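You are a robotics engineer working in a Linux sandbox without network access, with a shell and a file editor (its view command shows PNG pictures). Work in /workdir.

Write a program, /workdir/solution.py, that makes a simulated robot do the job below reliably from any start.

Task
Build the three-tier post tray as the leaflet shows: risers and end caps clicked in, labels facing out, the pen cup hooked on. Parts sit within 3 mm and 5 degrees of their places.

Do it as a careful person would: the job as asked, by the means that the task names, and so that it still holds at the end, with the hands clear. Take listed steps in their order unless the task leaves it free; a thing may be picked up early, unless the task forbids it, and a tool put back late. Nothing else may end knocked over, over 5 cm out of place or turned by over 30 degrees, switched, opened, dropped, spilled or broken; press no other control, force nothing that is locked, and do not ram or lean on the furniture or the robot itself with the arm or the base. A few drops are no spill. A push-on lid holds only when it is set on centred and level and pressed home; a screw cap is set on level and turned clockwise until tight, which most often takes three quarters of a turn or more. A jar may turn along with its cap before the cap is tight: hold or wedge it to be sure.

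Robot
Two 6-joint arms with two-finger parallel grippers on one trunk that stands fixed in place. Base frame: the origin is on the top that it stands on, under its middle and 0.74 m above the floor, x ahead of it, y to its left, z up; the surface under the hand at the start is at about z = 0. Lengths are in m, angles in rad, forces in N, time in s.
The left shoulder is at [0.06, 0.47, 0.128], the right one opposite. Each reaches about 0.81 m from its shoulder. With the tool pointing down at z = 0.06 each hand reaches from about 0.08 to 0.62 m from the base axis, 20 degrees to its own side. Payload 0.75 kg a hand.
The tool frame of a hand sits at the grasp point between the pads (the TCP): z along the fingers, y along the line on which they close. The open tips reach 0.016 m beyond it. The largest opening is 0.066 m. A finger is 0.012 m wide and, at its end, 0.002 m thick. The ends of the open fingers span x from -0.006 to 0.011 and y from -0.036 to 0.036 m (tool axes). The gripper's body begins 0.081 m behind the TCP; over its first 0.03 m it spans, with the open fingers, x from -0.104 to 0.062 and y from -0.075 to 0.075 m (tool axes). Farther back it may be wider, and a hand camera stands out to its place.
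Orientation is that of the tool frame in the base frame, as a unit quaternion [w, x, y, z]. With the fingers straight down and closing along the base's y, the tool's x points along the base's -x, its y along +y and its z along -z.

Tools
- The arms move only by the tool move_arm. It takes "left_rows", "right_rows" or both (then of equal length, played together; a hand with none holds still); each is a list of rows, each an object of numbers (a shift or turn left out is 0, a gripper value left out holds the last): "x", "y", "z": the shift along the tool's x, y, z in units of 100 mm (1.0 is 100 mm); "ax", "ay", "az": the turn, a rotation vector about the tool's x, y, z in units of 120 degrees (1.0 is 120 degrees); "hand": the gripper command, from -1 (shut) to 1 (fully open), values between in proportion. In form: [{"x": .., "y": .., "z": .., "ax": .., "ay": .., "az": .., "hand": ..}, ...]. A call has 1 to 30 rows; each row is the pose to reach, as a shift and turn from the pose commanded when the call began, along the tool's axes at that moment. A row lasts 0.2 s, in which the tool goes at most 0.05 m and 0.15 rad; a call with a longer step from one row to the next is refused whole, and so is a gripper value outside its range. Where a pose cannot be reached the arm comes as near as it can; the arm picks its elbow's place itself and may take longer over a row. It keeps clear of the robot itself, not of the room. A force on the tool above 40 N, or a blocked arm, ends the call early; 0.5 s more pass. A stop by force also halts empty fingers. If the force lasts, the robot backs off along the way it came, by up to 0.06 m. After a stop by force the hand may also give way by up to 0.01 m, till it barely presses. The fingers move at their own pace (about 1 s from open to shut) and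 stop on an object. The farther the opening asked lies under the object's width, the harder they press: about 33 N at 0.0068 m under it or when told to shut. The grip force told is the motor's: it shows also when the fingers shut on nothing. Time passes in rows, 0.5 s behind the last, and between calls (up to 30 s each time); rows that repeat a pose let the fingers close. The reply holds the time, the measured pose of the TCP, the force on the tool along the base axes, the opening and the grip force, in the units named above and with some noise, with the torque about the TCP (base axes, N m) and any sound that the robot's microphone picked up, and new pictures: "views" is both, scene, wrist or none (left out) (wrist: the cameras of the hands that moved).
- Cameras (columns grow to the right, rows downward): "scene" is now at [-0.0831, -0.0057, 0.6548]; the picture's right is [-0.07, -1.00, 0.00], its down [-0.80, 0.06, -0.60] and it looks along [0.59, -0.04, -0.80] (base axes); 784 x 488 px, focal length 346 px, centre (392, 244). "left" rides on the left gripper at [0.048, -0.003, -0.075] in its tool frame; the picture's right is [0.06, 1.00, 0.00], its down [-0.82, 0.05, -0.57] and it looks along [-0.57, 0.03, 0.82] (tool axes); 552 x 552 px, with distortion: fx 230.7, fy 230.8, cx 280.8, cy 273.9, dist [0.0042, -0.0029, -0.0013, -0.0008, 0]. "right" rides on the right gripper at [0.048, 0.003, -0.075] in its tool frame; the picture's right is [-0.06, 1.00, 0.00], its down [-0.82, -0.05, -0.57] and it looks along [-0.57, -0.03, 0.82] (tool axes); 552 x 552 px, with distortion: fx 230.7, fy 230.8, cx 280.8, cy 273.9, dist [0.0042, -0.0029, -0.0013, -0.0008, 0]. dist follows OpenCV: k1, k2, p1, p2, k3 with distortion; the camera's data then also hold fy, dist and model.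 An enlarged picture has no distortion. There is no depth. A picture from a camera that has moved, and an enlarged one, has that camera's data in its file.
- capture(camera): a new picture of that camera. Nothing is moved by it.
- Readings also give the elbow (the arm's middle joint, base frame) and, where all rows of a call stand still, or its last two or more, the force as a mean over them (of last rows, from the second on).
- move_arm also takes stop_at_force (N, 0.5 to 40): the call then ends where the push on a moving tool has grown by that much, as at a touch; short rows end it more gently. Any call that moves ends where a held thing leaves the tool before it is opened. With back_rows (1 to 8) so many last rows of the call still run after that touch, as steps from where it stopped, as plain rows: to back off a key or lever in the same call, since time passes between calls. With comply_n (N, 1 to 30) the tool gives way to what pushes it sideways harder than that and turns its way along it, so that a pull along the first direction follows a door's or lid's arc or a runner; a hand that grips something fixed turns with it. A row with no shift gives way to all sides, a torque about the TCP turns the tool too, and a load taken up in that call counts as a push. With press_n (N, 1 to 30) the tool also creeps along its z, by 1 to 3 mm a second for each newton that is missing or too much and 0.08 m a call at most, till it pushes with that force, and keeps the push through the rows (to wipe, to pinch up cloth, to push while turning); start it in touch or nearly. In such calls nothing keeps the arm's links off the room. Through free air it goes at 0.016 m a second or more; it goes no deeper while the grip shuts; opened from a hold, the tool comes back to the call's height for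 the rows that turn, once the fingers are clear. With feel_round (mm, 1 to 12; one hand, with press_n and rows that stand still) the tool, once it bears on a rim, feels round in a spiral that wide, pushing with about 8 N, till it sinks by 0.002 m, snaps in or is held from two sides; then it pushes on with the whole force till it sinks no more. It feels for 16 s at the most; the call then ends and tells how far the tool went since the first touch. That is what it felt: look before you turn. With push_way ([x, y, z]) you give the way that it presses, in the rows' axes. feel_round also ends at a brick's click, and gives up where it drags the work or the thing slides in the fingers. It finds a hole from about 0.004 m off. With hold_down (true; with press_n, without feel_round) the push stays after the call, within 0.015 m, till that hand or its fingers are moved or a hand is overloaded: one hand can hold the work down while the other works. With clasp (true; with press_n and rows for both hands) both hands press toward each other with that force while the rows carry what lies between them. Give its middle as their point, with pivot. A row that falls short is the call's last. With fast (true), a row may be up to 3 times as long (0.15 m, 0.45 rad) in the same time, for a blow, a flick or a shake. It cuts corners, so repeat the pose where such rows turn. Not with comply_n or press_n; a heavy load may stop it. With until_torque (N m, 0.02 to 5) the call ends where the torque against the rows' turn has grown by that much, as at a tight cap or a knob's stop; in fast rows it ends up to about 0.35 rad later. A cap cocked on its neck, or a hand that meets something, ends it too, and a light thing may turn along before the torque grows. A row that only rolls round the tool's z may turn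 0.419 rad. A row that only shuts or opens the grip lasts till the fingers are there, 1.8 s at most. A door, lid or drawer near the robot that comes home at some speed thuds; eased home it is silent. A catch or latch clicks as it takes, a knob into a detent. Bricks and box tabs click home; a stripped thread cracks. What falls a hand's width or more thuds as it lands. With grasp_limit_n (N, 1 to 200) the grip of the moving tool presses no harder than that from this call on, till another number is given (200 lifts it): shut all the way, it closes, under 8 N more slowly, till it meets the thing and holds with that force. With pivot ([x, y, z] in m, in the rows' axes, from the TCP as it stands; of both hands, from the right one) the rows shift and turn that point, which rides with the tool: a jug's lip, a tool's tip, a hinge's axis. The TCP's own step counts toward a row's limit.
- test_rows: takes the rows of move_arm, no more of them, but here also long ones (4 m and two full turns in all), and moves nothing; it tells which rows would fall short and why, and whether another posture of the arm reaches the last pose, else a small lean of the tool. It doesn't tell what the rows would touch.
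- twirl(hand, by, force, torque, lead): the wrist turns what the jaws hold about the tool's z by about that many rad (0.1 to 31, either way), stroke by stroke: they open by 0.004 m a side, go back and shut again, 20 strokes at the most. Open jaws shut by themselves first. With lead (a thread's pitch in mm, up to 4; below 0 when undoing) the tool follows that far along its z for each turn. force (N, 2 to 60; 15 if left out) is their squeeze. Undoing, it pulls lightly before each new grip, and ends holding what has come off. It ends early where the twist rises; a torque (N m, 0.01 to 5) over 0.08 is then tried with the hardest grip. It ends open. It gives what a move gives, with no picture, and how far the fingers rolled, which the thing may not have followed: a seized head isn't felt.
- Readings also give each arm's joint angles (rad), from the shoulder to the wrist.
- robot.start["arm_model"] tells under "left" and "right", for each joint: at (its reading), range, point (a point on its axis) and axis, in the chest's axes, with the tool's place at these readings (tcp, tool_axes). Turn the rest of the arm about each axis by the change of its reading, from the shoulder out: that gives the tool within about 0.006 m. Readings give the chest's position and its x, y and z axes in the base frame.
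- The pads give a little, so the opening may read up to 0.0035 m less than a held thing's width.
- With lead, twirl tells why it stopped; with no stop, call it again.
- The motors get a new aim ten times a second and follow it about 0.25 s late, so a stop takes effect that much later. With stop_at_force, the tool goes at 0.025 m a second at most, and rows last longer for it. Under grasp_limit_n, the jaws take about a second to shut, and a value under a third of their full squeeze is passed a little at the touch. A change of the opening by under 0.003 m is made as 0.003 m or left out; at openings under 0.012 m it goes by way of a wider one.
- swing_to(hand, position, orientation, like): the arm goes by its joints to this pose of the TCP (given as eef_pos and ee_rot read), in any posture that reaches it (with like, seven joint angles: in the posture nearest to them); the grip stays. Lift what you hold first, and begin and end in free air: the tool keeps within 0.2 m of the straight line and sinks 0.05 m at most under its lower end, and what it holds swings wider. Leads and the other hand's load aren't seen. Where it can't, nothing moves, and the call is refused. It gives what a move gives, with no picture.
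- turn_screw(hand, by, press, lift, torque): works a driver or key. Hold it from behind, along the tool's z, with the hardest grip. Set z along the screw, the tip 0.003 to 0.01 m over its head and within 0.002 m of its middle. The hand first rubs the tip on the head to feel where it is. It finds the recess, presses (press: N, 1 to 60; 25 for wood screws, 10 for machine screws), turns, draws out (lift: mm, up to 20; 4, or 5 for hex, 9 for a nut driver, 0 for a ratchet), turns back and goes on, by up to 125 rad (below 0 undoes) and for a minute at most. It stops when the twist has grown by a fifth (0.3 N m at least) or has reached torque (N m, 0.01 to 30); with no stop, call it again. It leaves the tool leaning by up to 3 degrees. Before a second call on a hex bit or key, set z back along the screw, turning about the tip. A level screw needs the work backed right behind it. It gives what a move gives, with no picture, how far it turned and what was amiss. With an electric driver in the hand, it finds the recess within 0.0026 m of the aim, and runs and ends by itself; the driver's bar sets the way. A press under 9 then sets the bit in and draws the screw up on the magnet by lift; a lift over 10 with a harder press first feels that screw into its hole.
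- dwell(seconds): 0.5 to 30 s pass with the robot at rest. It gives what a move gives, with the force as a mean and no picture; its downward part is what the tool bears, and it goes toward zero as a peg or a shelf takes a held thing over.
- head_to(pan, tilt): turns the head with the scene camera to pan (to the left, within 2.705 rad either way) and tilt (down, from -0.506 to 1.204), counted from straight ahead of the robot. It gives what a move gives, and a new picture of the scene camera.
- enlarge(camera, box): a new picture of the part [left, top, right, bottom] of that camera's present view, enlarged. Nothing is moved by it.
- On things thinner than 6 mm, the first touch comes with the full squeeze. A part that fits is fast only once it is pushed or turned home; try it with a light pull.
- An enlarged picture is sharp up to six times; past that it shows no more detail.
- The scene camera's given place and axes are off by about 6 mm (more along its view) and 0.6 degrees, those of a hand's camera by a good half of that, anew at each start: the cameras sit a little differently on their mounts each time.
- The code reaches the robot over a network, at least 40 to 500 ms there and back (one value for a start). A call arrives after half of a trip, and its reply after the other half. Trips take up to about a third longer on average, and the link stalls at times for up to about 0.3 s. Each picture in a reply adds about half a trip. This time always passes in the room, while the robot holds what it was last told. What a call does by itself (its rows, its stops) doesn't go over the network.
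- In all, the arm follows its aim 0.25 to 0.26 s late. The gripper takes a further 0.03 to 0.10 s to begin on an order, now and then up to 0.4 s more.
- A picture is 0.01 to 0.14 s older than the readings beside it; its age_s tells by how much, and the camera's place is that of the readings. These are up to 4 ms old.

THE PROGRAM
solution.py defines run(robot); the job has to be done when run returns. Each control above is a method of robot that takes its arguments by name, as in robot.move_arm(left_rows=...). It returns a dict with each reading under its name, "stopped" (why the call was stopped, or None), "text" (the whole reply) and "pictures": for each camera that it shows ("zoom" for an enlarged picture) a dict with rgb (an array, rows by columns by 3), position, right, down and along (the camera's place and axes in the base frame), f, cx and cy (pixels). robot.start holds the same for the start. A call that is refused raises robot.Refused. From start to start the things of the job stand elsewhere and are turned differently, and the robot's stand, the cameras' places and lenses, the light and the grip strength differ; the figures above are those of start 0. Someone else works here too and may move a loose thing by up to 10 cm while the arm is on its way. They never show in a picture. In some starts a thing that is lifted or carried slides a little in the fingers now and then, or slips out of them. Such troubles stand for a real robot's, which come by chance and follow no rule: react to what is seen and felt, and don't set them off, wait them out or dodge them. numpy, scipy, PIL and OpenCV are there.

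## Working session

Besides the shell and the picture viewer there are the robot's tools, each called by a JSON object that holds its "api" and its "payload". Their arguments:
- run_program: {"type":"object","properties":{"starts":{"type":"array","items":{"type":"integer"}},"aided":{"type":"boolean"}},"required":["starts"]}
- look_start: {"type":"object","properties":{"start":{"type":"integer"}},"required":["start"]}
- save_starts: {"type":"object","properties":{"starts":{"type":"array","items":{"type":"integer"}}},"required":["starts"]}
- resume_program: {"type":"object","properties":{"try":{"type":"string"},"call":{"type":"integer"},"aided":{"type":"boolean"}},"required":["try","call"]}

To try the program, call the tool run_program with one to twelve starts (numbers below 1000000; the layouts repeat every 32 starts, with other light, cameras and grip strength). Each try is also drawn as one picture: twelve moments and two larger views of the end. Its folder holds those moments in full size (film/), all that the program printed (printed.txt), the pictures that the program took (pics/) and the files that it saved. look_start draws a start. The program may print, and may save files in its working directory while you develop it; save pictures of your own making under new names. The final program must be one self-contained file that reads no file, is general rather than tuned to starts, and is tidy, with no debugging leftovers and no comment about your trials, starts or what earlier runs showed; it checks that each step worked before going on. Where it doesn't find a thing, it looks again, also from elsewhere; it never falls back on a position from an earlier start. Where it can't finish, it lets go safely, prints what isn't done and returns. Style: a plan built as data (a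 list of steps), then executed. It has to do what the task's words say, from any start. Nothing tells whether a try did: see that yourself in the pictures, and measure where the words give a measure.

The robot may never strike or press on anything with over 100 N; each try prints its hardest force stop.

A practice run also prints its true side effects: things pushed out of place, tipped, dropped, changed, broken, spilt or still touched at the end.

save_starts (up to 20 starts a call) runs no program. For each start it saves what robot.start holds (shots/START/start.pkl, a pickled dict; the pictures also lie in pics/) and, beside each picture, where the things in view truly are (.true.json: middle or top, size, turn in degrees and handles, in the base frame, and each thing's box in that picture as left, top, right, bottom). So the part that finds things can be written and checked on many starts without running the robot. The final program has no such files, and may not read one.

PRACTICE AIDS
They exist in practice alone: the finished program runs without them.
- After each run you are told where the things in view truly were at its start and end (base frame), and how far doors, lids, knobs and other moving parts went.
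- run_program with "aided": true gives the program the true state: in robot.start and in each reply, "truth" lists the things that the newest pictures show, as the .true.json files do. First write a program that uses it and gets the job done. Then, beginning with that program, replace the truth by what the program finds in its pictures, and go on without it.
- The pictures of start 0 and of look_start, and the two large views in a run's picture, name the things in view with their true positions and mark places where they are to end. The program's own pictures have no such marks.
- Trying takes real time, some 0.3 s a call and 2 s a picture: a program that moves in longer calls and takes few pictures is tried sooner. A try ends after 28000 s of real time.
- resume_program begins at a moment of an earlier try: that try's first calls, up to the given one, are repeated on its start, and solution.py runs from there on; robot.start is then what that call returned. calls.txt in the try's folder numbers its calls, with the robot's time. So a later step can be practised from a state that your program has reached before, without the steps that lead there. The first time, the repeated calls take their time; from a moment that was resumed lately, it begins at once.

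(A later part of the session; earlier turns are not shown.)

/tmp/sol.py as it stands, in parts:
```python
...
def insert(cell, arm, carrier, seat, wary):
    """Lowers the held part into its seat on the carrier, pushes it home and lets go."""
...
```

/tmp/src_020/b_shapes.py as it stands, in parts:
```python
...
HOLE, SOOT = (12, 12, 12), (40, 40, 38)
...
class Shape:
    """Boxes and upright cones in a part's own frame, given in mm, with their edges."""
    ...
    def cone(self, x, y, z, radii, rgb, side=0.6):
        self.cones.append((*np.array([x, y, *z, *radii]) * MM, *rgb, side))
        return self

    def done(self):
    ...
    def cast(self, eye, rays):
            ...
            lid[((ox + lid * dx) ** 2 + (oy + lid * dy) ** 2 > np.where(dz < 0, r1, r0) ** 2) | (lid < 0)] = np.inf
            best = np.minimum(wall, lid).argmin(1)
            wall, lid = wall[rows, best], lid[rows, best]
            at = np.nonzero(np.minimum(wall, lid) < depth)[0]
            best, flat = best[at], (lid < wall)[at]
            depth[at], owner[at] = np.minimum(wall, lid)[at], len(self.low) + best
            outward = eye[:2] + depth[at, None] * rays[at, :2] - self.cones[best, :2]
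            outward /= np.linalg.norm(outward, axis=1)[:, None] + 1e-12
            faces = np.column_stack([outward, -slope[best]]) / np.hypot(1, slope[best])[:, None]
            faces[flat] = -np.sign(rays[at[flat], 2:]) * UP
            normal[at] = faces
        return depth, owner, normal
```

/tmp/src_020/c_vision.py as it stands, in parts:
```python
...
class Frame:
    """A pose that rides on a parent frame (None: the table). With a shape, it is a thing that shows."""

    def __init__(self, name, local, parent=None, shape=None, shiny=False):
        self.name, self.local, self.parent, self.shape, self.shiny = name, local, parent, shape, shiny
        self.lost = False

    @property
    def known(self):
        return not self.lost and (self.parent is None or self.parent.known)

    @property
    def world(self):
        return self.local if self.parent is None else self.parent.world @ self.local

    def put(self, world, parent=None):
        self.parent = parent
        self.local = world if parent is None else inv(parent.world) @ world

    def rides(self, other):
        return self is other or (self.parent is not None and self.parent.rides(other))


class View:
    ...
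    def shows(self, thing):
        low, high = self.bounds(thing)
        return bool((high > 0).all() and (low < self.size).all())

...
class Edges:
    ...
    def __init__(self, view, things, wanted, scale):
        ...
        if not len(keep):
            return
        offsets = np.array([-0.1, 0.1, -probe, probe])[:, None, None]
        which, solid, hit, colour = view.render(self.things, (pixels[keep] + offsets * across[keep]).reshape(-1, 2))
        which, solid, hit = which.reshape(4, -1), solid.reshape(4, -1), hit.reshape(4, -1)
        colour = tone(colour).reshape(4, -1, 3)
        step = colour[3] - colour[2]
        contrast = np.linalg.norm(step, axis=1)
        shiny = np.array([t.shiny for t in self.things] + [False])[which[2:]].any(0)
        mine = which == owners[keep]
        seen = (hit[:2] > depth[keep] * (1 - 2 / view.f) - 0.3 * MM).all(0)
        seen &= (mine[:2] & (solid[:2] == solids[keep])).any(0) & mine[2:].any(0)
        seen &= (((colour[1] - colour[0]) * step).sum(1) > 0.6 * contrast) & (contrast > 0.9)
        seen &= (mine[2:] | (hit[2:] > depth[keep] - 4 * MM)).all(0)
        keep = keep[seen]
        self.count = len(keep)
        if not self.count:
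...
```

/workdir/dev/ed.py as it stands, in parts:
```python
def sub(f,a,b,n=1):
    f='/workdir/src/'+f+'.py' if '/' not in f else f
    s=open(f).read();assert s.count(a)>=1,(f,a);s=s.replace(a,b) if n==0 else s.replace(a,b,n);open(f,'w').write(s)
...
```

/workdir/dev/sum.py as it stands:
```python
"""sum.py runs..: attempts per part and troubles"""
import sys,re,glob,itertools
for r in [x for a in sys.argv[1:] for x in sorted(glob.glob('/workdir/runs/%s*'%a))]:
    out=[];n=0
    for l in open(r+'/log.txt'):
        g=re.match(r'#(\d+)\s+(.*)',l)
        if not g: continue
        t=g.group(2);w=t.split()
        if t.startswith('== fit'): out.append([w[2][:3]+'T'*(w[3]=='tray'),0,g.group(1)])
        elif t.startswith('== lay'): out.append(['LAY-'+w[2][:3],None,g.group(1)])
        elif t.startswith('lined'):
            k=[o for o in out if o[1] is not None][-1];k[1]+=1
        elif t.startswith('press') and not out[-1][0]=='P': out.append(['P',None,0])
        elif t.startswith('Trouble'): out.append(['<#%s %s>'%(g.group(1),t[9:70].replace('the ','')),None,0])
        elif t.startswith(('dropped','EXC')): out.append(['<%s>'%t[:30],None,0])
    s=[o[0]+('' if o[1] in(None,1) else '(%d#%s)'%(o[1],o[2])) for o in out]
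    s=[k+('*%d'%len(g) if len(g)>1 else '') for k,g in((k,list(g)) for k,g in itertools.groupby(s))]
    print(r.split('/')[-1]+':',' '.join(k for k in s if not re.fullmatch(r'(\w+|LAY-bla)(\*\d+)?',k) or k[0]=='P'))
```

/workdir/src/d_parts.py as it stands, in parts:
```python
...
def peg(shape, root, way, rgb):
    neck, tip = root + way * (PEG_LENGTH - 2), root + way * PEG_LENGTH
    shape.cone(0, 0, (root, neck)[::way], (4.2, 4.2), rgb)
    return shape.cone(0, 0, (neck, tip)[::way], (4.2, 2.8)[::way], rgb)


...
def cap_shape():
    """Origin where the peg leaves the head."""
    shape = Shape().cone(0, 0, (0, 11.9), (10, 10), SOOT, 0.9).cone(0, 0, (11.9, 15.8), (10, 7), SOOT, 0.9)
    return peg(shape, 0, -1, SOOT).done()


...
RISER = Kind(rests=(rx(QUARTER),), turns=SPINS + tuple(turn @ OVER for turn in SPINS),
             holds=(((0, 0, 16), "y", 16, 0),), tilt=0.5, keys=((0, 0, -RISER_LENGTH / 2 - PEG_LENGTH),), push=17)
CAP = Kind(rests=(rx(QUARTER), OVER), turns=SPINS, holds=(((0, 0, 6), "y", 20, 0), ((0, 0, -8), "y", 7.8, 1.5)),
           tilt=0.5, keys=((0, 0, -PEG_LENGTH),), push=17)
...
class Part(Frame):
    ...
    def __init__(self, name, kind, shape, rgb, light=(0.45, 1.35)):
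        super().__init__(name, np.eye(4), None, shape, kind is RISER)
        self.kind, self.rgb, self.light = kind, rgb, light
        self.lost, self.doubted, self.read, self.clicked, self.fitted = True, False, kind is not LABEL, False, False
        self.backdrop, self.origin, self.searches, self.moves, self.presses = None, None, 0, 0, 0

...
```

```bash
cd /workdir && cat src/f_cell.py src/g_find.py; cat dev/t32.py
```

```text
# ---------------------------------------------------------------- both arms, the cameras and the room

class Cell:
    """The robot with what it knows of the table: looks, and moves clear of everything."""

    def __init__(self, robot):
        self.link, self.world = Link(robot), World()
        self.arms = self.link.arms = [Arm(self.link, self.world, side) for side in ("left", "right")]
        self.head = self.world.add(Frame("head", camera_pose(robot.start["pictures"]["scene"])), np.zeros(6))
        self.eye = self.world.add(Frame("eye", np.eye(4), self.head), doubt(7, 7, 0.7, 0.7))
        room = Shape().box((-150, 60), (-60, 60), (0, 30), GREY).box((-150, 35), (-35, 35), (0, 700), GREY)
        for side in (-1, 1):
            room.box((-150, 10), (side * 405, side * 535), (0, 75), GREY)
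            for height, radius in ((10, 106), (85, 68), (260, 52)):
                room.cone(60, side * 470, (0, height), (radius, radius), GREY)
        self.parts = kit()
        for part in self.parts.values():
            self.world.add(part, doubt(0.5, 0.3, 0.8, 0.5))
        self.board = Frame("leaflet's board", np.eye(4), self.parts["leaflet"], board_shape())
        wall = Shape().box((190, 300), (-1100, 1100), (0, 900), WHITE).done()
        self.fixtures = [Frame("robot", np.eye(4), None, room.done()), self.board,
                         Frame("wall", inv(LEAFLET.rests[0]), self.board, wall)]
        self.overview, self.gains, self.chance = None, {}, np.random.default_rng(1)

    def other(self, arm):
        return self.arms[1 - self.arms.index(arm)]

    @property
    def movables(self):
        """The parts that lie about on the table."""
        return [part for part in self.world.things if part.parent is None and part.kind.holds and not part.fitted]

    @property
    def holder(self):
        return next((arm for arm in self.arms if arm.held), None)

    def family(self, part):
        return [thing for thing in self.world.things if thing.rides(part)]

    def view(self, picture, camera):
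        view = View(picture, camera)
        for arm in self.arms:
            arm.cover(view)
        return view

    def capture(self, arm=None):
        name = arm.side if arm else "scene"
        reply = self.link.call("capture", camera=name)
        if not arm:
            self.head.local = camera_pose(reply["pictures"][name])
        view = self.view(reply["pictures"][name], arm.camera if arm else self.eye)
        if arm:
            arm.view = view
        else:
            self.overview = view
        return view

    def enlarge(self, view, points, most=5.0):
        """A closer picture, from the camera of the view, that holds these points."""
        pixels = np.clip(view.pixels(points)[0], 0, view.size)
        zoom = np.clip((view.size / (np.ptp(pixels, axis=0) + 16)).min(), 1.01, most)
        size = np.rint(view.size / zoom)
        corner = np.clip(np.rint((pixels.min(0) + pixels.max(0) - size) / 2), 0, view.size - size)
        name = next((arm.side for arm in self.arms if arm.camera is view.camera), "scene")
        reply = self.link.call("enlarge", camera=name, box=[int(k) for k in (*corner, *(corner + size))])
        return self.view(reply["pictures"]["zoom"], view.camera)

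    def fit(self, views, focus):
        """Fits all that shows, leaving out what does not match; tells the share of matched edges of each focus."""
        world = self.world
        wanted = [thing for thing in world.things if any(view.shows(thing) for view in views)]
        for thing in wanted:
            world.loosen(thing, doubt(0.1, 0.05, 0.03, 0.03) * (1 if thing.parent is None else 0.3))
        coarsest = 1.0
        for view in views:
            for thing in focus:
                depth = view.pixels(apply(thing.world, thing.shape.middle))[1]
                coarsest = max(coarsest, 0.45 * world.unsure(thing, view.camera) * view.f / max(depth, 0.06))
        saved, tries = world.saved(), []
        for scale in [scale for scale in (3, 7) if 1.4 * scale < coarsest] + [min(coarsest, 12)]:
            world.restore(saved)
            world.fit(views, wanted, scale)
            shares = [world.support(*things)[1] for things in (wanted, focus or wanted)]
            tries.append((sum(shares), scale, {thing: world.support(thing) for thing in wanted}, world.saved()))
            if min(shares) > 0.5:
                break
        _, scale, support, fitted = max(tries, key=lambda each: each[0])
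        world.restore(fitted)
        matched = [thing for thing, (due, share) in support.items() if share > 0.15 or due < 8]
        if len(matched) < len(wanted):
            world.restore(saved)
            world.fit(views, matched, scale)
        return [support.get(thing, (0, 0)) for thing in focus]

    def look(self, arm, *focus):
        return self.fit([self.capture(arm)], focus)

    def close_up(self, *things):
        return self.enlarge(self.overview, np.vstack([apply(thing.world, thing.shape.corners) for thing in things]))

    def watch(self, *focus):
        return self.fit([self.close_up(*focus)], focus)

    def clearance(self, arm, joints, opening, held=None, skip=()):
        """Least gap between the arm, with a held (shape, pose in the hand), and all things but the skipped ones."""
        tool, centres, radii = arm.balls(joints, opening)
        limbs = len(centres) - len(FINGER_DOTS) * 2 - len(PALM_DOTS)
        own = np.arange(len(centres)) >= len(centres) - limbs
        if held:
            dots = apply(tool @ held[1], held[0].dots)
            centres, radii = np.vstack([centres, dots]), np.append(radii, np.zeros(len(dots)))
            own = np.append(own, np.zeros(len(dots), bool))
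        least = min((centres[:, 2] - radii).min(), arm.leeway(joints, opening), 0.05)
        for thing in self.world.things + self.fixtures:
            if thing in skip or thing.rides(arm.hand) or not thing.known:
                continue
            local, shape = apply(inv(thing.world), centres), thing.shape
            near = np.maximum(shape.least - local, local - shape.most).max(1) - radii < least
            if thing is self.fixtures[0]:
                near &= ~own
            if near.any():
                least = min(least, (shape.distance(local[near]) - radii[near]).min())
        other = self.other(arm)
        _, others, sizes = other.balls(other.joints, other.opening)
        gaps = np.linalg.norm(centres[::3, None] - others[::3], axis=2) - radii[::3, None] - sizes[::3]
        return min(least, gaps.min() - 0.03)

    def route(self, arm, goal, opening):
        """Joint readings of a free way to the goal, by way of raised postures or a searched detour where needed."""
        held = arm.held and (arm.held.shape, arm.held.local)

        def gap(joints):
            return self.clearance(arm, joints, opening, held)

        def free(first, second):
            count = 2 + int(np.abs((second - first) * (0.7, 0.7, 0.5, 0.2, 0.25, 0.2)).sum() / 0.025)
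            return all(gap(joints) >= min([0.022] + [room - 0.3 * abs(room) - 0.001 + 0.03 * norm(joints - end)
                                                     for end, room in ends])
                       for joints in np.linspace(first, second, count + 1)[1:])

        def ladder(joints):
            """Ways to postures one above the other: straight up as far as the arm reaches, then leaning back."""
            ways = [[joints]]
            for rise in (0.035, 0.04, 0.05, 0.06, 0.07):
                last = ways[-1][-1]
                upright = arm.solve(shift(z=rise) @ arm.balls(last, 0)[0], 0.04)
                back = np.clip(last + rise * np.array([0, -2.5, 0.5, 0, 2, 0]), LOWEST - 0.04, HIGHEST + 0.04)
                rung = next((rung for rung in [upright, back][int(not upright[2] > 0.6):] if free(last, rung)), None)
                if rung is None:
                    break
                ways.append(ways[-1] + [rung])
            return ways

        def shortened(way):
            if len(way) < 3:
                return way
            skip = next(k for k in range(len(way) - 1, 0, -1) if k == 1 or free(way[0], way[k]))
            return way[:1] + shortened(way[skip:])

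        ends = [(joints, gap(joints)) for joints in (arm.joints, goal)]
        if free(arm.joints, goal):
            return [goal]
        outs, ins = trees = ladder(arm.joints), ladder(goal)
        for a, b in sorted(np.ndindex(len(outs), len(ins)), key=sum)[1:]:
            if free(outs[a][-1], ins[b][-1]):
                return outs[a][1:] + ins[b][::-1]
        for turn in range(600):
            target = self.chance.dirichlet((0.6, 0.6, 0.6)) @ [arm.joints, goal, PARKED] + self.chance.normal(0, 0.25, 6)
            way = min(trees[turn % 2], key=lambda way: norm(way[-1] - target))
            step = np.clip(way[-1] + unit(target - way[-1]) * self.chance.uniform(0.08, 0.5), LOWEST, HIGHEST)
            if free(way[-1], step):
                trees[turn % 2].append(way + [step])
                rest = min(trees[1 - turn % 2], key=lambda other: norm(other[-1] - step))
                if free(step, rest[-1]):
                    return shortened((way + [step] + rest[::-1])[::-1 if turn % 2 else 1])[1:]
        raise Stopped(f"no free way for the {arm.side} arm")

    def travel(self, arm, goal, opening=None):
        other = self.other(arm)
        if not other.parked and goal is not PARKED:
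            self.travel(other, PARKED)
        arm.follow(self.route(arm, goal, max(arm.opening, opening or 0)), opening)

    def park(self):
        for arm in self.arms:
            if not arm.parked:
                self.travel(arm, PARKED)

    def calibrate(self, arm):
        """Finds where a hand's camera sits on the hand, by the open fingers as seen against several backgrounds."""
        views = [View(self.link.robot.start["pictures"][arm.side], arm.camera)]
        for posture in (PARKED, PARKED - np.sign(arm.mount[1, 3]) * np.array([0.5, 0, 0, 0, 0, 0])):
            self.travel(arm, posture, WIDEST)
            views.append(self.capture(arm))
        match, lens = arm.find_fingers(views)
        log("fingers", match, twist(inv(arm.lens) @ lens) * U6)
        if match > 0.4:
            arm.camera.local = lens

# ---------------------------------------------------------------- finding things

HUES = (BLUE, ORANGE, GREEN, YELLOW, RED, WOOD)
WORK_AREA = np.array([(0.045, -0.59), (0.72, 0.59)])


def colour_gap(tones, rgb, dim, bright):
    """How far tones are from a colour in any light between dim and bright."""
    target = tone(np.asarray(rgb, float))
    least, most = (np.linalg.norm(tone(np.multiply(rgb, k)), axis=-1) / np.linalg.norm(target, axis=-1) for k in (dim, bright))
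    light = np.clip((tones * target).sum(-1) / (target * target).sum(-1), least, most)
    return np.linalg.norm(tones - light[..., None] * target, axis=-1)


def hue_gap(tones, rgb, dim=0.45, bright=1.35):
    """The same, allowing for the sheen that makes a colour paler at a glancing view."""
    return np.min([colour_gap(tones, np.multiply(rgb, 1 - sheen) + 130 * sheen, dim, bright) + sheen
                   for sheen in (0, 0.2, 0.4)[:3 if rgb in HUES[:-1] else 1]], axis=0)


class Sketch:
    """A window of a view on a coarse grid: its colours in white light, and what the known things show there."""

    def __init__(self, cell, view, step, window=None):
        low, high = np.clip(window, 0, view.size - 1) if window else ((0, 0), view.size - 1)
        self.view, self.step, self.corner = view, step, np.array(low, float)
        self.pixels = np.stack(np.meshgrid(*(np.arange(a, b + 0.01, step) for a, b in zip(low, high))), -1)
        self.things, size = cell.world.things + [cell.board][:cell.board.known], self.pixels.shape[:2]
        which, _, depth, _ = view.render(self.things, self.pixels.reshape(-1, 2))
        self.which = which.reshape(size)
        eye, rays = view.camera.world[:3, 3], view.rays(self.pixels)
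        self.points = eye + rays * np.minimum(depth.reshape(size), eye[2] / np.maximum(-rays[..., 2], 0.01))[..., None]
        self.open = view.clear(self.pixels, 0) & ~self.showing(cell.board) & ~self.showing(cell.parts["leaflet"])
        self.open &= ((self.points[..., :2] > WORK_AREA[0]) & (self.points[..., :2] < WORK_AREA[1])).all(-1)
        rgb = view.sample(view.tones(0.3 + 0.25 * step), self.pixels)
        bare = rgb[self.open & (self.which < 0)]
        if view.camera not in cell.gains and len(bare):
            cell.gains[view.camera] = TABLE_RGB / np.median(bare[bare.sum(1) > 0.8 * np.median(bare.sum(1))], axis=0)
        self.tones = tone(rgb * cell.gains.get(view.camera, 1))

    def showing(self, thing):
        return np.isin(self.which, [number for number, other in enumerate(self.things) if other.rides(thing)])

    def likeness(self, part, change=None):
        """From -1 to 1, how much each point shows the part and not what would be there without it."""
        rivals = [hue_gap(self.tones, rgb) for rgb in HUES if rgb != part.rgb]
        rivals.append(colour_gap(self.tones, GREY, 0.1, 2.4) if part.rgb in HUES else np.full(self.open.shape, 2.5))
        behind = colour_gap(self.tones, TABLE_RGB, 0.62, 1.35)
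        for number in np.unique(self.which[self.open & (self.which >= 0)]):
            thing, at = self.things[number], ndimage.binary_dilation(self.which == number, np.ones((3, 3)))
            behind[at] = np.minimum(behind[at], hue_gap(self.tones[at], thing.rgb, *thing.light) - 0.15)
        if change is not None:
            changed = change(self.points)
            behind = np.where(np.isnan(changed), behind, changed - 0.8)
        score = np.clip(2 * (np.min([*rivals, behind], axis=0) - hue_gap(self.tones, part.rgb, *part.light)), -1, 1)
        foreign = np.clip(behind - 1, np.where(self.which < 0, -1, -0.5), 0.25)
        twins = [number for number, thing in enumerate(self.things) if thing.name[:-1] == part.name[:-1]]
        free = self.open & ~ndimage.binary_dilation(np.isin(self.which, twins), iterations=2)
        return (np.maximum(score, foreign) * free).astype(np.float32)

    def outline(self, shape, where):
        """The mask of a shape at a pose, and the grid point of the mask's corner."""
        hulls = [(self.view.pixels(apply(where, hull))[0] - self.corner) / self.step for hull in shape.hulls]
        low, high = np.floor(np.vstack(hulls).min(0)), np.ceil(np.vstack(hulls).max(0))
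        mask = np.zeros(np.minimum(high - low + 1, 400).astype(int)[::-1], np.uint8)
        for hull in hulls:
            cv2.fillConvexPoly(mask, cv2.convexHull(np.rint((hull - low) * 16).astype(np.int32)), 1, cv2.LINE_8, 4)
        return mask.astype(np.float32), low


def changes(cell, part, view):
    """A function that tells how much the overview has changed at some points since it last showed the part."""
    before = part.backdrop
    if before is None or view.camera is not cell.eye:
        return None
    now = cell.overview
    gap = np.linalg.norm(tone(now.tones(0.8)) - tone(before.view.tones(0.8)), axis=2)
    old = cv2.resize(before.showing(part).astype(np.uint8), tuple(now.size), interpolation=cv2.INTER_NEAREST)
    gap[(cv2.dilate(old, np.ones((9, 9), np.uint8)) | before.view.covered) > 0] = np.nan
    return lambda points: now.sample(gap, now.pixels(points)[0])


def spots(cell, part, view, count=6):
    """The points in a view that look most like the part, in colour and size."""
    sketch = Sketch(cell, view, 2)
    away = np.median(view.pixels(sketch.points)[1])
    size = math.sqrt(np.prod(np.sort(part.shape.most - part.shape.least)[1:])) * view.f / away / sketch.step
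    likeness = np.maximum(sketch.likeness(part, changes(cell, part, view)) - 0.25, 0)
    inner, outer = (cv2.GaussianBlur(likeness, (0, 0), width * max(0.3 * size, 1)) for width in (1, 2.5))
    score = inner - 0.9 * outer
    peaks = np.nonzero((score == ndimage.maximum_filter(score, 3 + int(size))) & (score > max(0.3 * score.max(), 0.03)))
    return sketch.points[peaks][np.argsort(-score[peaks])[:count]]


def guesses(cell, part, view, spot, level):
    """Poses near a spot, on or over a level, in which the part's outline covers its colour best, each with how well it does."""
    pixel, away = view.pixels(spot)
    radius = part.shape.radius * view.f / away
    reach = radius * 1.6 + 0.012 * view.f / away
    sketch = Sketch(cell, view, max(1, round(radius / 32)), (pixel - reach, pixel + reach))
    score = sketch.likeness(part, changes(cell, part, view))
    score = cv2.morphologyEx(cv2.medianBlur(score, 3), cv2.MORPH_CLOSE, np.ones((5, 5), np.uint8))
    near = (score > 0.3) & (np.linalg.norm(sketch.pixels - pixel, axis=2) < reach)
    if near.sum() < 20:
        return []
    if part.shape.radius < 0.09:
        level = np.percentile(sketch.points[near][:, 2], 30)
    score, found = np.pad(score, 24), []
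    for rest in part.kind.rests:
        ring = []
        for yaw in np.arange(0, 360, 6 if part.shape.radius > 0.06 else 10) * DEG:
            height = apply(part.resting(rz(yaw) @ rest, spot, level), part.shape.middle)[2]
            mask, corner = sketch.outline(part.shape, part.resting(rz(yaw) @ rest, view.on_level(pixel, height), level))
            if (np.array(mask.shape) <= score.shape).all():
                _, best, _, at = cv2.minMaxLoc(cv2.matchTemplate(score, mask, cv2.TM_CCORR))
                middle = view.on_level(pixel + (at - corner - 24) * sketch.step, height)
                ring.append((best / max(near.sum(), 0.6 * mask.sum()), part.resting(rz(yaw) @ rest, middle, level)))
        peaks = [each for k, each in enumerate(ring) if each[0] >= max(ring[k - 1][0], ring[(k + 1) % len(ring)][0])]
        found += sorted(peaks, key=lambda each: -each[0])[:5]
    return sorted(found, key=lambda each: -each[0])


def try_pose(cell, part, view, where):
    """Fits the part from a guessed pose; tells how many of its edge points should show, and the share that does."""
    world, big = cell.world, part.shape.radius > 0.09
    world.put(part, where, None, doubt(40, 0.3, 0.15, 6) if big else doubt(25, 2, 3, 10))
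    away = view.pixels(part.middle)[1]
    world.fit([view], cell.family(part), np.clip(part.shape.radius * view.f / away / 45, 2, 6))
    return world.support(*cell.family(part))


def raise_clear(cell, part, view):
    """Moves a small part toward the camera until it lies on what it would else be sunk in."""
    way = view.camera.world[:3, 3] - part.middle
    others = [thing for thing in cell.world.things if thing is not part and thing.shape.radius > 0.09]
    for rise in range(22 * (part.shape.radius < 0.09)):
        raised = shift(*way * rise * MM / way[2]) @ part.world
        if all(thing.shape.distance(apply(inv(thing.world) @ raised, part.shape.dots)).min() > -0.8 * MM for thing in others):
            part.put(raised)
            cell.world.loosen(part, doubt(0.3, 0.3, 0.3, 0.3) * rise)
            break


def ink(view, label):
    """Whether the label's face that is turned to the camera bears text, and which face that is; None if edge on."""
    way = unit(apply(inv(label.world), view.camera.world[:3, 3]) - label.shape.middle)
    side = np.sign(way[1])
    pixels, away = view.pixels(apply(label.world, lattice((-0.012, side * 0.004, 0.007), (0.012, side * 0.004, 0.021), 0.0006)))
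    if abs(way[1]) * 0.028 * view.f / away.mean() < 11 or abs(way[1]) < 0.11 or view.clear(pixels).mean() < 0.9:
        return None, side
    grey = view.sample(view.tones(0.5), pixels).sum(1) + 20
    dark, bright = np.percentile(grey, (12, 88))
    log('   ink',round(abs(way[1]),2),round(bright/dark,2))
    return bright > 1.3 * dark, side


def read_label(cell, label, view):
    """Turns the label's frame so that the text is at -y, if the view shows that."""
    text, side = ink(view, label)
    if text is not None:
        label.read = True
        if text == (side > 0):
            cell.world.turn(label, rz(math.pi))


def search(cell, part, view, least):
    """Looks for a lost part in a view and in enlargements of it; tells whether it is found with more than the least
    share of its edges matched. A stack is looked for by its top tray."""
    world, best = cell.world, None
    top = max((each for each in cell.parts.values() if each is part or each.kind in TRAYS and each.rides(part)),
              key=lambda each: each.world[2, 3])
    for spot in spots(cell, top, view):
        close = cell.enlarge(view, spot + lattice(*np.outer((-1, 1), (1, 1, 0.3)) * part.shape.radius, 9), 6)
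        poses = guesses(cell, top, close, spot, top.world[2, 3] * (top is not part))
        saved, below = world.saved(), inv(top.world) @ part.world
        for cover, where in poses:
            if cover > max(0.2, 0.7 * poses[0][0]):
                due, share = try_pose(cell, part, close, where @ below)
                merit = cover + share * (1 + 0.15 * math.log(max(due, 1) / 50))
                log('   guess',part.name,twist(where)[:3]*1e3,round(heading(where)/DEG),round(lean(where)/DEG),'cover %.2f due %d share %.2f merit %.2f'%(cover,due,share,merit))
                if share > least and due > 10 and (not best or merit > best[0]):
                    best = merit, world.saved(), close
                world.restore(saved)
        if best and best[0] > 1.25:
            break
    if not best or best[0] < 0.9:
        return False
    world.restore(best[1])
    cell.fit([best[2]], [part])
    raise_clear(cell, part, best[2])
    part.fitted, part.read = part.fitted and part.kind is BOTTOM_TRAY, part.kind is not LABEL
    if not part.read:
        read_label(cell, part, best[2])
    return True


def confirm(cell, part, view):
    """Fits a thing near where it is thought to be; tells how many edge points should show, and the share that does."""
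    world, family = cell.world, cell.family(part)
    close = cell.enlarge(view, np.vstack([apply(thing.world, thing.shape.corners) for thing in family]))
    saved, best = world.saved(), None
    for unsure in [np.zeros(6)] if part.parent else [doubt(1, 0, 0, 0.5), doubt(10, 0, 0, 6)]:
        world.restore(saved)
        world.loosen(part, unsure)
        dues, shares = np.transpose(cell.fit([close], family))
        share = dues @ shares / max(dues.sum(), 1e-9)
        log("confirm", part.name, dues.sum(), share)
        if not best or share > best[1] + 0.08:
            best = dues.sum(), share, world.saved()
        if share > 0.5:
            break
    world.restore(best[2])
    return best[:2]


def locate(cell, part, view):
    """Makes sure that a thing is where it was, or else finds it; None if the view does not tell."""
    due, share = confirm(cell, part, view) if part.known else (np.inf, 0)
    if due > 10 and share > (0.25 if part.parent else 0.5):
        return True
    before, part.lost = cell.world.saved(), True
    if search(cell, part, view, max(0.25, share + 0.05 if due > 10 else 0)):
        return True
    cell.world.restore(before)
    return None if due <= 10 or 0.2 < share < 0.33 else bool(share > 0.2)
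from snap import *
from PIL import Image
ims=[]
for s in snaps('019_start44'):
    if s['n'] in(826,828):
        c,views,focus=restore(s)
        if s['n']==828: a=c.arms[0];a.held.local=inv(a.grasp.tool)
        r=c.fit(views,focus);ims.append(overlay(views[0],c.world,up=5)[205*5:275*5,250*5:310*5]);print(r,(twist(c.arms[0].held.local@c.arms[0].grasp.tool)*U6).round(1))
Image.fromarray(np.hstack(ims)).save('/tmp/m.png')
```

```bash
cd /workdir && python3 - <<'E'
import sys; sys.path.insert(0,'dev')
from ed import *
sub('src/b_shapes.py','''            faces = np.column_stack([outward, -slope[best]]) / np.hypot(1, slope[best])[:, None]
''','''            faces = np.column_stack([outward, 0 * best])
''')
sub('src/d_parts.py','''shape = Shape().cone(0, 0, (0, 11.9), (10, 10), SOOT, 0.9).cone(0, 0, (11.9, 15.8), (10, 7), SOOT, 0.9)
    return peg(shape, 0, -1, SOOT).done()''','''shape = Shape().cone(0, 0, (0, 11.9), (10, 10), SOOT).cone(0, 0, (11.9, 15.8), (10, 7), SOOT)
    return peg(shape, 0, -1, SOOT).done()''')
E
./build.sh dev/devtools.py; cd dev; cat snap.py | head -60; python3 t32.py
```

```text
"""loads snapshots into the current source"""
import sys,pickle,glob,types,os,time
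sys.path.insert(0,'/workdir/dev')
import numpy as np
from replay import rgb
src=''.join(open(f).read() for f in sorted(glob.glob('/workdir/src/[a-z]_*.py')))
dev=open('/workdir/dev/devtools.py').read()
sol=types.ModuleType('sol');sys.modules['sol']=sol
exec(compile(src+'\n'+dev[dev.index('import pickle'):dev.index('_fit=Cell.fit')],'/tmp/sol.py','exec'),sol.__dict__)
open('/tmp/sol.py','w').write(src)
sol.log=lambda *a:None
globals().update({k:v for k,v in sol.__dict__.items() if not k.startswith('__')})
class Stub:
    class Refused(Exception): pass
    def __init__(s): s.start=pickle.load(open('/workdir/shots/0/start.pkl','rb'))
CELL=Cell(Stub())
def snaps(run): return pickle.load(open('/workdir/snaps/%s.pkl'%run,'rb'))
def restore(s):
    c=CELL;old=c.world.frames[:];F=c.world.frames=[]
    for n in s['names']: F.append(next(f for f in old if f.name==n));old.remove(F[-1])
    for f,(local,parent,lost) in zip(F,s['state']): f.local,f.parent,f.lost=local,None if parent is None else F[parent],lost
    c.world.spread=s['spread'].astype(float)
    for a,(j,o,h,tool,load) in zip(c.arms,s['arms']):
        a.joints,a.opening,a.held=j,o,F[h] if h else None
        a.grasp=Grasp(a,tool,0,0,None,None,0,0) if h else None
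    return c,[c.view(rgb(p),F[k]) for p,k in s['views']],[F[k] for k in s['focus']]
[(22.27833378916669, 0.49198954108649906)] [-0.8  0.1  0.1  0.  -0.2 -0. ]
[(22.71935708386311, 0.5944253495258168)] [-1.8  0.1  2.2  0.  -0.8 -0. ]
[(22.400310527120496, 0.5124923836544941), (173.6807071064329, 0.6680530584544798)] [-0.3 -0.1 -0.3  0.  -1.2  0. ]
[(22.740290124251143, 0.6200171031276789), (174.218878489156, 0.6697032577683492)] [-3.2  0.   1.8 -0.   3.8  0. ]
```

View /tmp/m.png

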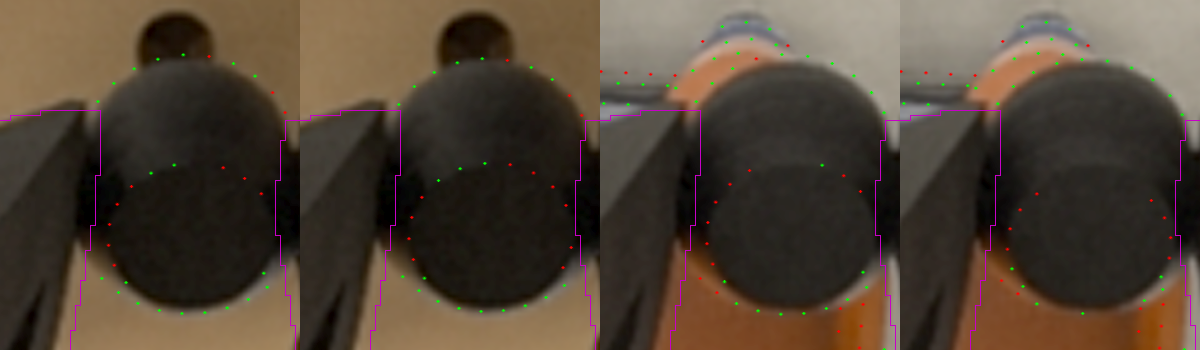

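```bash
cd /workdir && python3 - <<'E'
import sys; sys.path.insert(0,'dev')
from ed import *
sub('src/c_vision.py','''    """A pose that rides on a parent frame (None: the table). With a shape, it is a thing that shows."""

    def __init__(self, name, local, parent=None, shape=None, shiny=False):
        self.name, self.local, self.parent, self.shape, self.shiny = name, local, parent, shape, shiny
''','''    """A pose that rides on a parent frame (None: the table). With a shape, it is a thing that shows.

    With a gloss of 1, either side of its inner edges may be the brighter one; with 2, either side of its outline too.
    """

    def __init__(self, name, local, parent=None, shape=None, gloss=0):
        self.name, self.local, self.parent, self.shape, self.gloss = name, local, parent, shape, gloss
''')
sub('src/c_vision.py','''np.array([t.shiny for t in self.things] + [False])[which[2:]].any(0)''','''np.array([t.gloss for t in self.things] + [0])[which[2:]].sum(0) > 1''')
sub('src/d_parts.py','''None, shape, kind is RISER)''','''None, shape, {CAP: 1, RISER: 2}.get(kind, 0))''')
E
./build.sh dev/devtools.py; cd dev; python3 t32.py; cat replay.py | head -70; cat brief.py
```

```text
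[(21.326562280787957, 0.5189142022570047)] [-0.8  0.1  0.1  0.  -0.2 -0. ]
[(21.58387312302541, 0.6316280396752537)] [-2.1  0.1  2.4  0.  -0.2 -0. ]
[(21.534841535027653, 0.5520323955296295), (173.68030290247486, 0.6683741659336175)] [-0.3 -0.  -0.3  0.1 -1.1  0. ]
[(21.539290667227032, 0.6769351003276838), (174.21724512290712, 0.6688220016478518)] [-2.2  0.   1.6  0.   1.   0. ]
"""replay.py RUN [last call] : replays a recorded try, snapshots the world before each Cell.fit"""
import sys,pickle,glob,os,types,time,copy
import numpy as np
from PIL import Image
class Done(BaseException): pass
def pictures(run):
    L=pickle.load(open(run+'/log.pkl','rb'))
    fs=sorted(glob.glob(run+'/pics/*.png'),key=lambda f:int(os.path.basename(f).split('_')[0]))
    first=[f for f in fs if os.path.basename(f).startswith('000_')];fs=fs[len(first):]
    for n,kw,d in L:
        for c,p in d['pictures'].items():
            f=fs.pop(0);assert f.endswith('_%s.png'%c),(f,c);p['file']=os.path.abspath(f)
    return L
def rgb(p):
    return dict(p,rgb=np.array(Image.open(p['file']).convert('RGB')))
class Replay:
    class Refused(Exception): pass
    def __init__(s,run,last):
        s.L=pictures(run);s.n=0;s.last=min(last,len(s.L))
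        f=run+'/start.pkl'
        s.start=pickle.load(open(f if os.path.exists(f) else '/workdir/shots/%s/start.pkl'%run.split('start')[-1],'rb'))
    def __getattr__(s,name):
        def f(**kw):
            if s.n>=s.last: raise Done
            n,k,d=s.L[s.n];s.n+=1
            if n!=name: print('diverged at',s.n,n,name);raise Done
            return dict(d,pictures={c:rgb(p) for c,p in d['pictures'].items()})
        return f
def load(path,cut=True):
    src=open(path).read()
    if cut: src=src.split('# ---------------------------------------------------------------- DEV')[0]
    m=types.ModuleType('sol');sys.modules['sol']=m
    m.log=lambda *a:None;m.U6=np.repeat([1e3,180/np.pi],3)
    exec(compile(src,path,'exec'),m.__dict__);return m
if __name__=='__main__':
    run=sys.argv[1].rstrip('/');m=load(run+'/solution.py');R=Replay(run,int(sys.argv[2]) if len(sys.argv)>2 else 10**6)
    m.print=lambda *a:None
    snaps=[];_fit=m.Cell.fit;_init=m.View.__init__
    def init(s,picture,camera): _init(s,picture,camera);s.picture={k:v for k,v in picture.items() if k!='rgb'}
    m.View.__init__=init
    def fit(cell,views,focus):
        w=cell.world;F=w.frames;caller=sys._getframe(1).f_code.co_name
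        before=dict(n=R.n,caller=caller,names=[f.name for f in F],state=[(f.local,F.index(f.parent) if f.parent else None,f.lost) for f in F],
            spread=w.spread.astype('f4'),views=[(v.picture,F.index(v.camera)) for v in views],focus=[F.index(f) for f in focus],
            arms=[(a.joints,a.opening,a.held and F.index(a.held),a.held and a.grasp.tool,0) for a in cell.arms])
        r=_fit(cell,views,focus);before['result']=r;before['after']=[f.local for f in F]
        snaps.append(before);return r
    m.Cell.fit=fit
    t=time.time()
    try: m.run(R)
    except Done: pass
    print(run,R.n,len(snaps),'%.0f s'%(time.time()-t))
    pickle.dump(snaps,open('/workdir/snaps/%s.pkl'%os.path.basename(run),'wb'))
"""brief.py run first last: one line per insertion attempt"""
import sys,re
L=open(f'/workdir/runs/{sys.argv[1]}/log.txt').read().split('\n');a,b=int(sys.argv[2]),int(sys.argv[3])
cur='';held='';pre=''
def m(l):
    v=[float(x) for x in re.search(r'\[([^\]]*)\]',l).group(1).split()];return v
def s3(v): return ' '.join('%.1f'%(sum(v[k::3])/len(v[k::3])) for k in range(3))
for l in L:
    g=re.match(r'#(\d+)\s+(.*)',l)
    if not g or not a<=int(g.group(1))<=b: continue
    t=g.group(2)
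    if t.startswith('seat '): pre=s3(m(t))
    if t.startswith('held 0.3'): held=t[9:].replace(',','')
    elif t.startswith('pinpoint'): held+=' pre %s pin %s'%(pre,s3([float(x) for x in re.findall(r'\[([^\]]*)\]',t)[-1].split()]))
    elif t.startswith('lined'):
        if cur: print(cur)
        v=re.findall(r'\[([^\]]*)\]',t);cur='#%s %s aim %s | %s'%(g.group(1),held,v[0],s3([float(x) for x in v[1].split()]));nd=0
    elif t.startswith('down'):
        nd+=1
        if nd==1: cur+=' > '+s3(m(t))
    elif t.startswith('seat ') and cur and '>>' not in cur: cur+=' >> '+s3(m(t))
    elif t.startswith(('==','Trouble','dropped','found','t=','seated','laid','grip','press')):
        if cur: print(cur);cur=''
        print('#'+g.group(1),t[:110])
if cur: print(cur)
```

View /tmp/m.png

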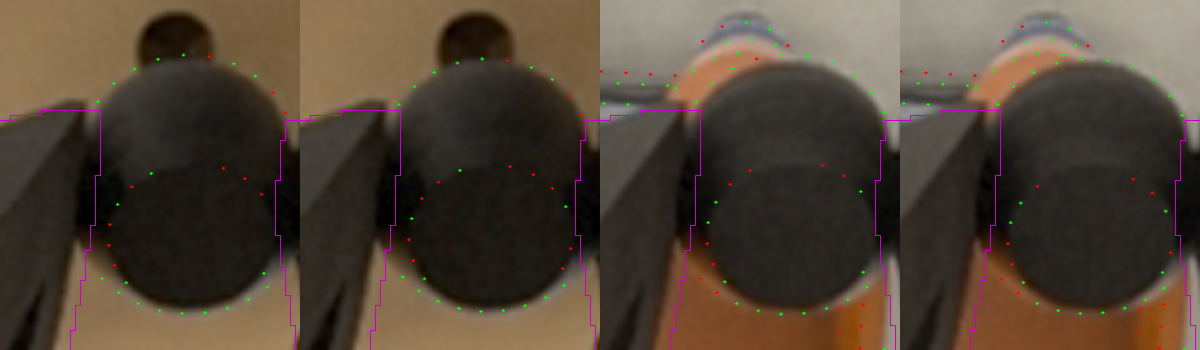

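```bash
cd /workdir && export OMP_NUM_THREADS=1; python3 dev/sum.py 020 | cut -c1-420; grep -n "== \|Trouble" runs/020_start19/log.txt | cut -c1-150 | head -40; (python3 dev/replay.py runs/020_start13 1150 > /tmp/r13.txt 2>&1 &) ; timeout 560 python3 dev/replay.py runs/020_start19 800
```

```text
020_start13: P LAY-pen end(24#718) <#777 end cap 1 does not go in> <#824 end cap 1 does not go in> <#871 end cap 1 does not go in> <#926 end cap 1 does not go in> <#976 end cap 1 does not go in> <#1027 end cap 1 does not go in> P end(0#1114) <#1125 end cap 1 has slipped out> <dropped end cap 1 0.0> <#1220 no end cap is in sight> <#1279 no end cap is in sight> <#1336 no end cap is in sight> <#1343 no end cap is in sig
020_start16: LAY-end <#85 right arm stopped: stopped in row 4 (right hand): hel> <dropped black tray 0.0> P P P bluT(2#311) P ris(2#461) div(2#602) LAY-end*2 <#903 no room for hand where end cap 4 is to lie> LAY-end <#928 hand does not get to end cap 4> LAY-end
020_start18: <#59 no room for hand where black tray is to lie> <#80 no room for hand where black tray is to lie> <#397 left arm stopped: stopped in row 1 (left hand): held > P ris(2#416) div(2#558) P LAY-end end(2#822)
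020_start19: P bluT(0#252) <#260 left arm stopped: stopped in row 5 (left hand): held > <dropped blue tray 0.0> P P LAY-yel*2 yel(20#487) <#543 yellow label does not go in> <#590 yellow label does not go in> <#633 yellow label does not go in> <#676 yellow label does not go in> <#722 yellow label does not go in> yel(8#735) <#787 yellow label does not go in> <#835 yellow label does not go in> <#837 no room for hand whe
020_start22: <#49 black tray is not where it was> ris(2#81) P P ris(4#389) yel(0#455) <#472 hand does not get to yellow label> yel(2#478) P end(2#802)
020_start24: LAY-yel P ris(2#285) LAY-red*2 LAY-pen P end(3#716) end(3#808)
020_start44: ris(2#81) ris(2#154) ris(0#194) <#203 riser 3 does not lie in hand as it should> ris(2#319) LAY-yel <#646 no hand gets at pen cup>*14 LAY-end <#805 no hand gets at pen cup>*14
020_start9: LAY-red P ris(2#188) P ris(2#375) ris(3#412) LAY-pen red(2#851)
97:#47 == lay black tray left [0.0 78.5 22.0 0.0 180.0 0.0] 1.0282 [265.0 30.0 3.0 0.0 0.0 -20.0]
110:#69 == fit riser 6 left [0.0 0.0 16.0 0.0 151.4 0.0] 0.036 0.8651
137:#99 == fit riser 5 left [0.0 0.0 16.0 0.0 157.1 0.0] 0.036 0.8086
164:#129 == fit riser 4 left [0.0 0.0 16.0 0.0 151.4 0.0] 0.036 0.8037
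191:#159 == fit riser 3 left [0.0 0.0 16.0 0.0 151.4 0.0] 0.036 0.8067
226:#220 == fit green label right [0.4 -0.0 25.0 -179.8 0.0 9.0] 0.028 1.0383
252:#252 == fit blue tray left [0.0 78.5 22.0 0.0 180.0 0.0] 0.023 0.9395
258:#260 Trouble: the left arm stopped: stopped in row 5 (left hand): the held thing left the tool; the commanded pose is now the measured one
262:#266 == fit blue tray left [0.0 78.5 22.0 -180.0 0.0 0.0] 0.023 1.2079
289:#301 == fit riser 1 left [0.0 0.0 16.0 0.0 145.6 0.0] 0.036 0.9483
316:#331 == fit riser 2 left [0.0 0.0 16.0 0.0 151.4 0.0] 0.036 0.7594
343:#361 == fit riser 8 left [0.0 0.0 16.0 0.0 157.1 0.0] 0.036 0.7277
373:#402 == fit riser 7 left [0.0 0.0 16.0 0.0 151.4 0.0] 0.036 0.7536
403:#445 == lay yellow label right [16.5 17.3 14.0 89.8 6.4 6.4] 16.2453 [107.0 -252.1 4.0 29.6 -110.4 -110.4]
415:#464 == lay yellow label right [0.0 12.5 23.9 96.5 96.5 -46.6] 10.1159 [114.7 -135.0 0.0 -0.0 -0.0 -90.0]
427:#487 == fit yellow label right [0.4 -0.0 25.0 -179.8 0.0 9.0] 0.028 1.0542
485:#543 Trouble: the yellow label does not go in
537:#590 Trouble: the yellow label does not go in
589:#633 Trouble: the yellow label does not go in
641:#676 Trouble: the yellow label does not go in
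693:#722 Trouble: the yellow label does not go in
699:#735 == fit yellow label right [2.4 -0.0 28.6 -178.0 0.0 26.9] 0.028 1.8633
757:#787 Trouble: the yellow label does not go in
809:#835 Trouble: the yellow label does not go in
810:#837 Trouble: no room for the hand where the yellow label goes
816:#850 == fit yellow label right [-0.8 0.0 24.9 0.0 168.5 0.0] 0.028 1.1134
874:#901 Trouble: the yellow label does not go in
926:#946 Trouble: the yellow label does not go in
932:#959 == fit yellow label right [-1.6 0.0 24.7 0.0 157.1 0.0] 0.028 1.5706
990:#1009 Trouble: the yellow label does not go in
1042:#1055 Trouble: the yellow label does not go in
1043:#1057 Trouble: no room for the hand where the yellow label goes
1049:#1070 == fit yellow label right [0.4 0.0 25.0 -0.0 -174.3 -0.0] 0.028 1.9601
1107:#1134 Trouble: the yellow label does not go in
1114:#1147 == fit orange tray right [0.0 -78.5 22.0 0.0 180.0 0.0] 0.023 1.4724
1120:#1158 Trouble: the right arm stopped: stopped in row 6 (right hand): the held thing left the tool; the commanded pose is now the measured one
1124:#1164 == fit orange tray right [0.0 -78.5 22.0 0.0 168.5 0.0] 0.023 1.8064
1149:#1200 == fit red label right [-0.4 0.0 25.0 0.0 174.3 0.0] 0.028 1.3141
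1175:#1232 == fit divider 2 right [0.0 3.1 42.4 114.7 114.7 -23.2] 0.023 1.464
1208:#1274 == fit divider 1 right [0.0 1.6 38.7 114.7 114.7 -23.2] 0.023 1.3805
runs/020_start19 800 373 86 s
```

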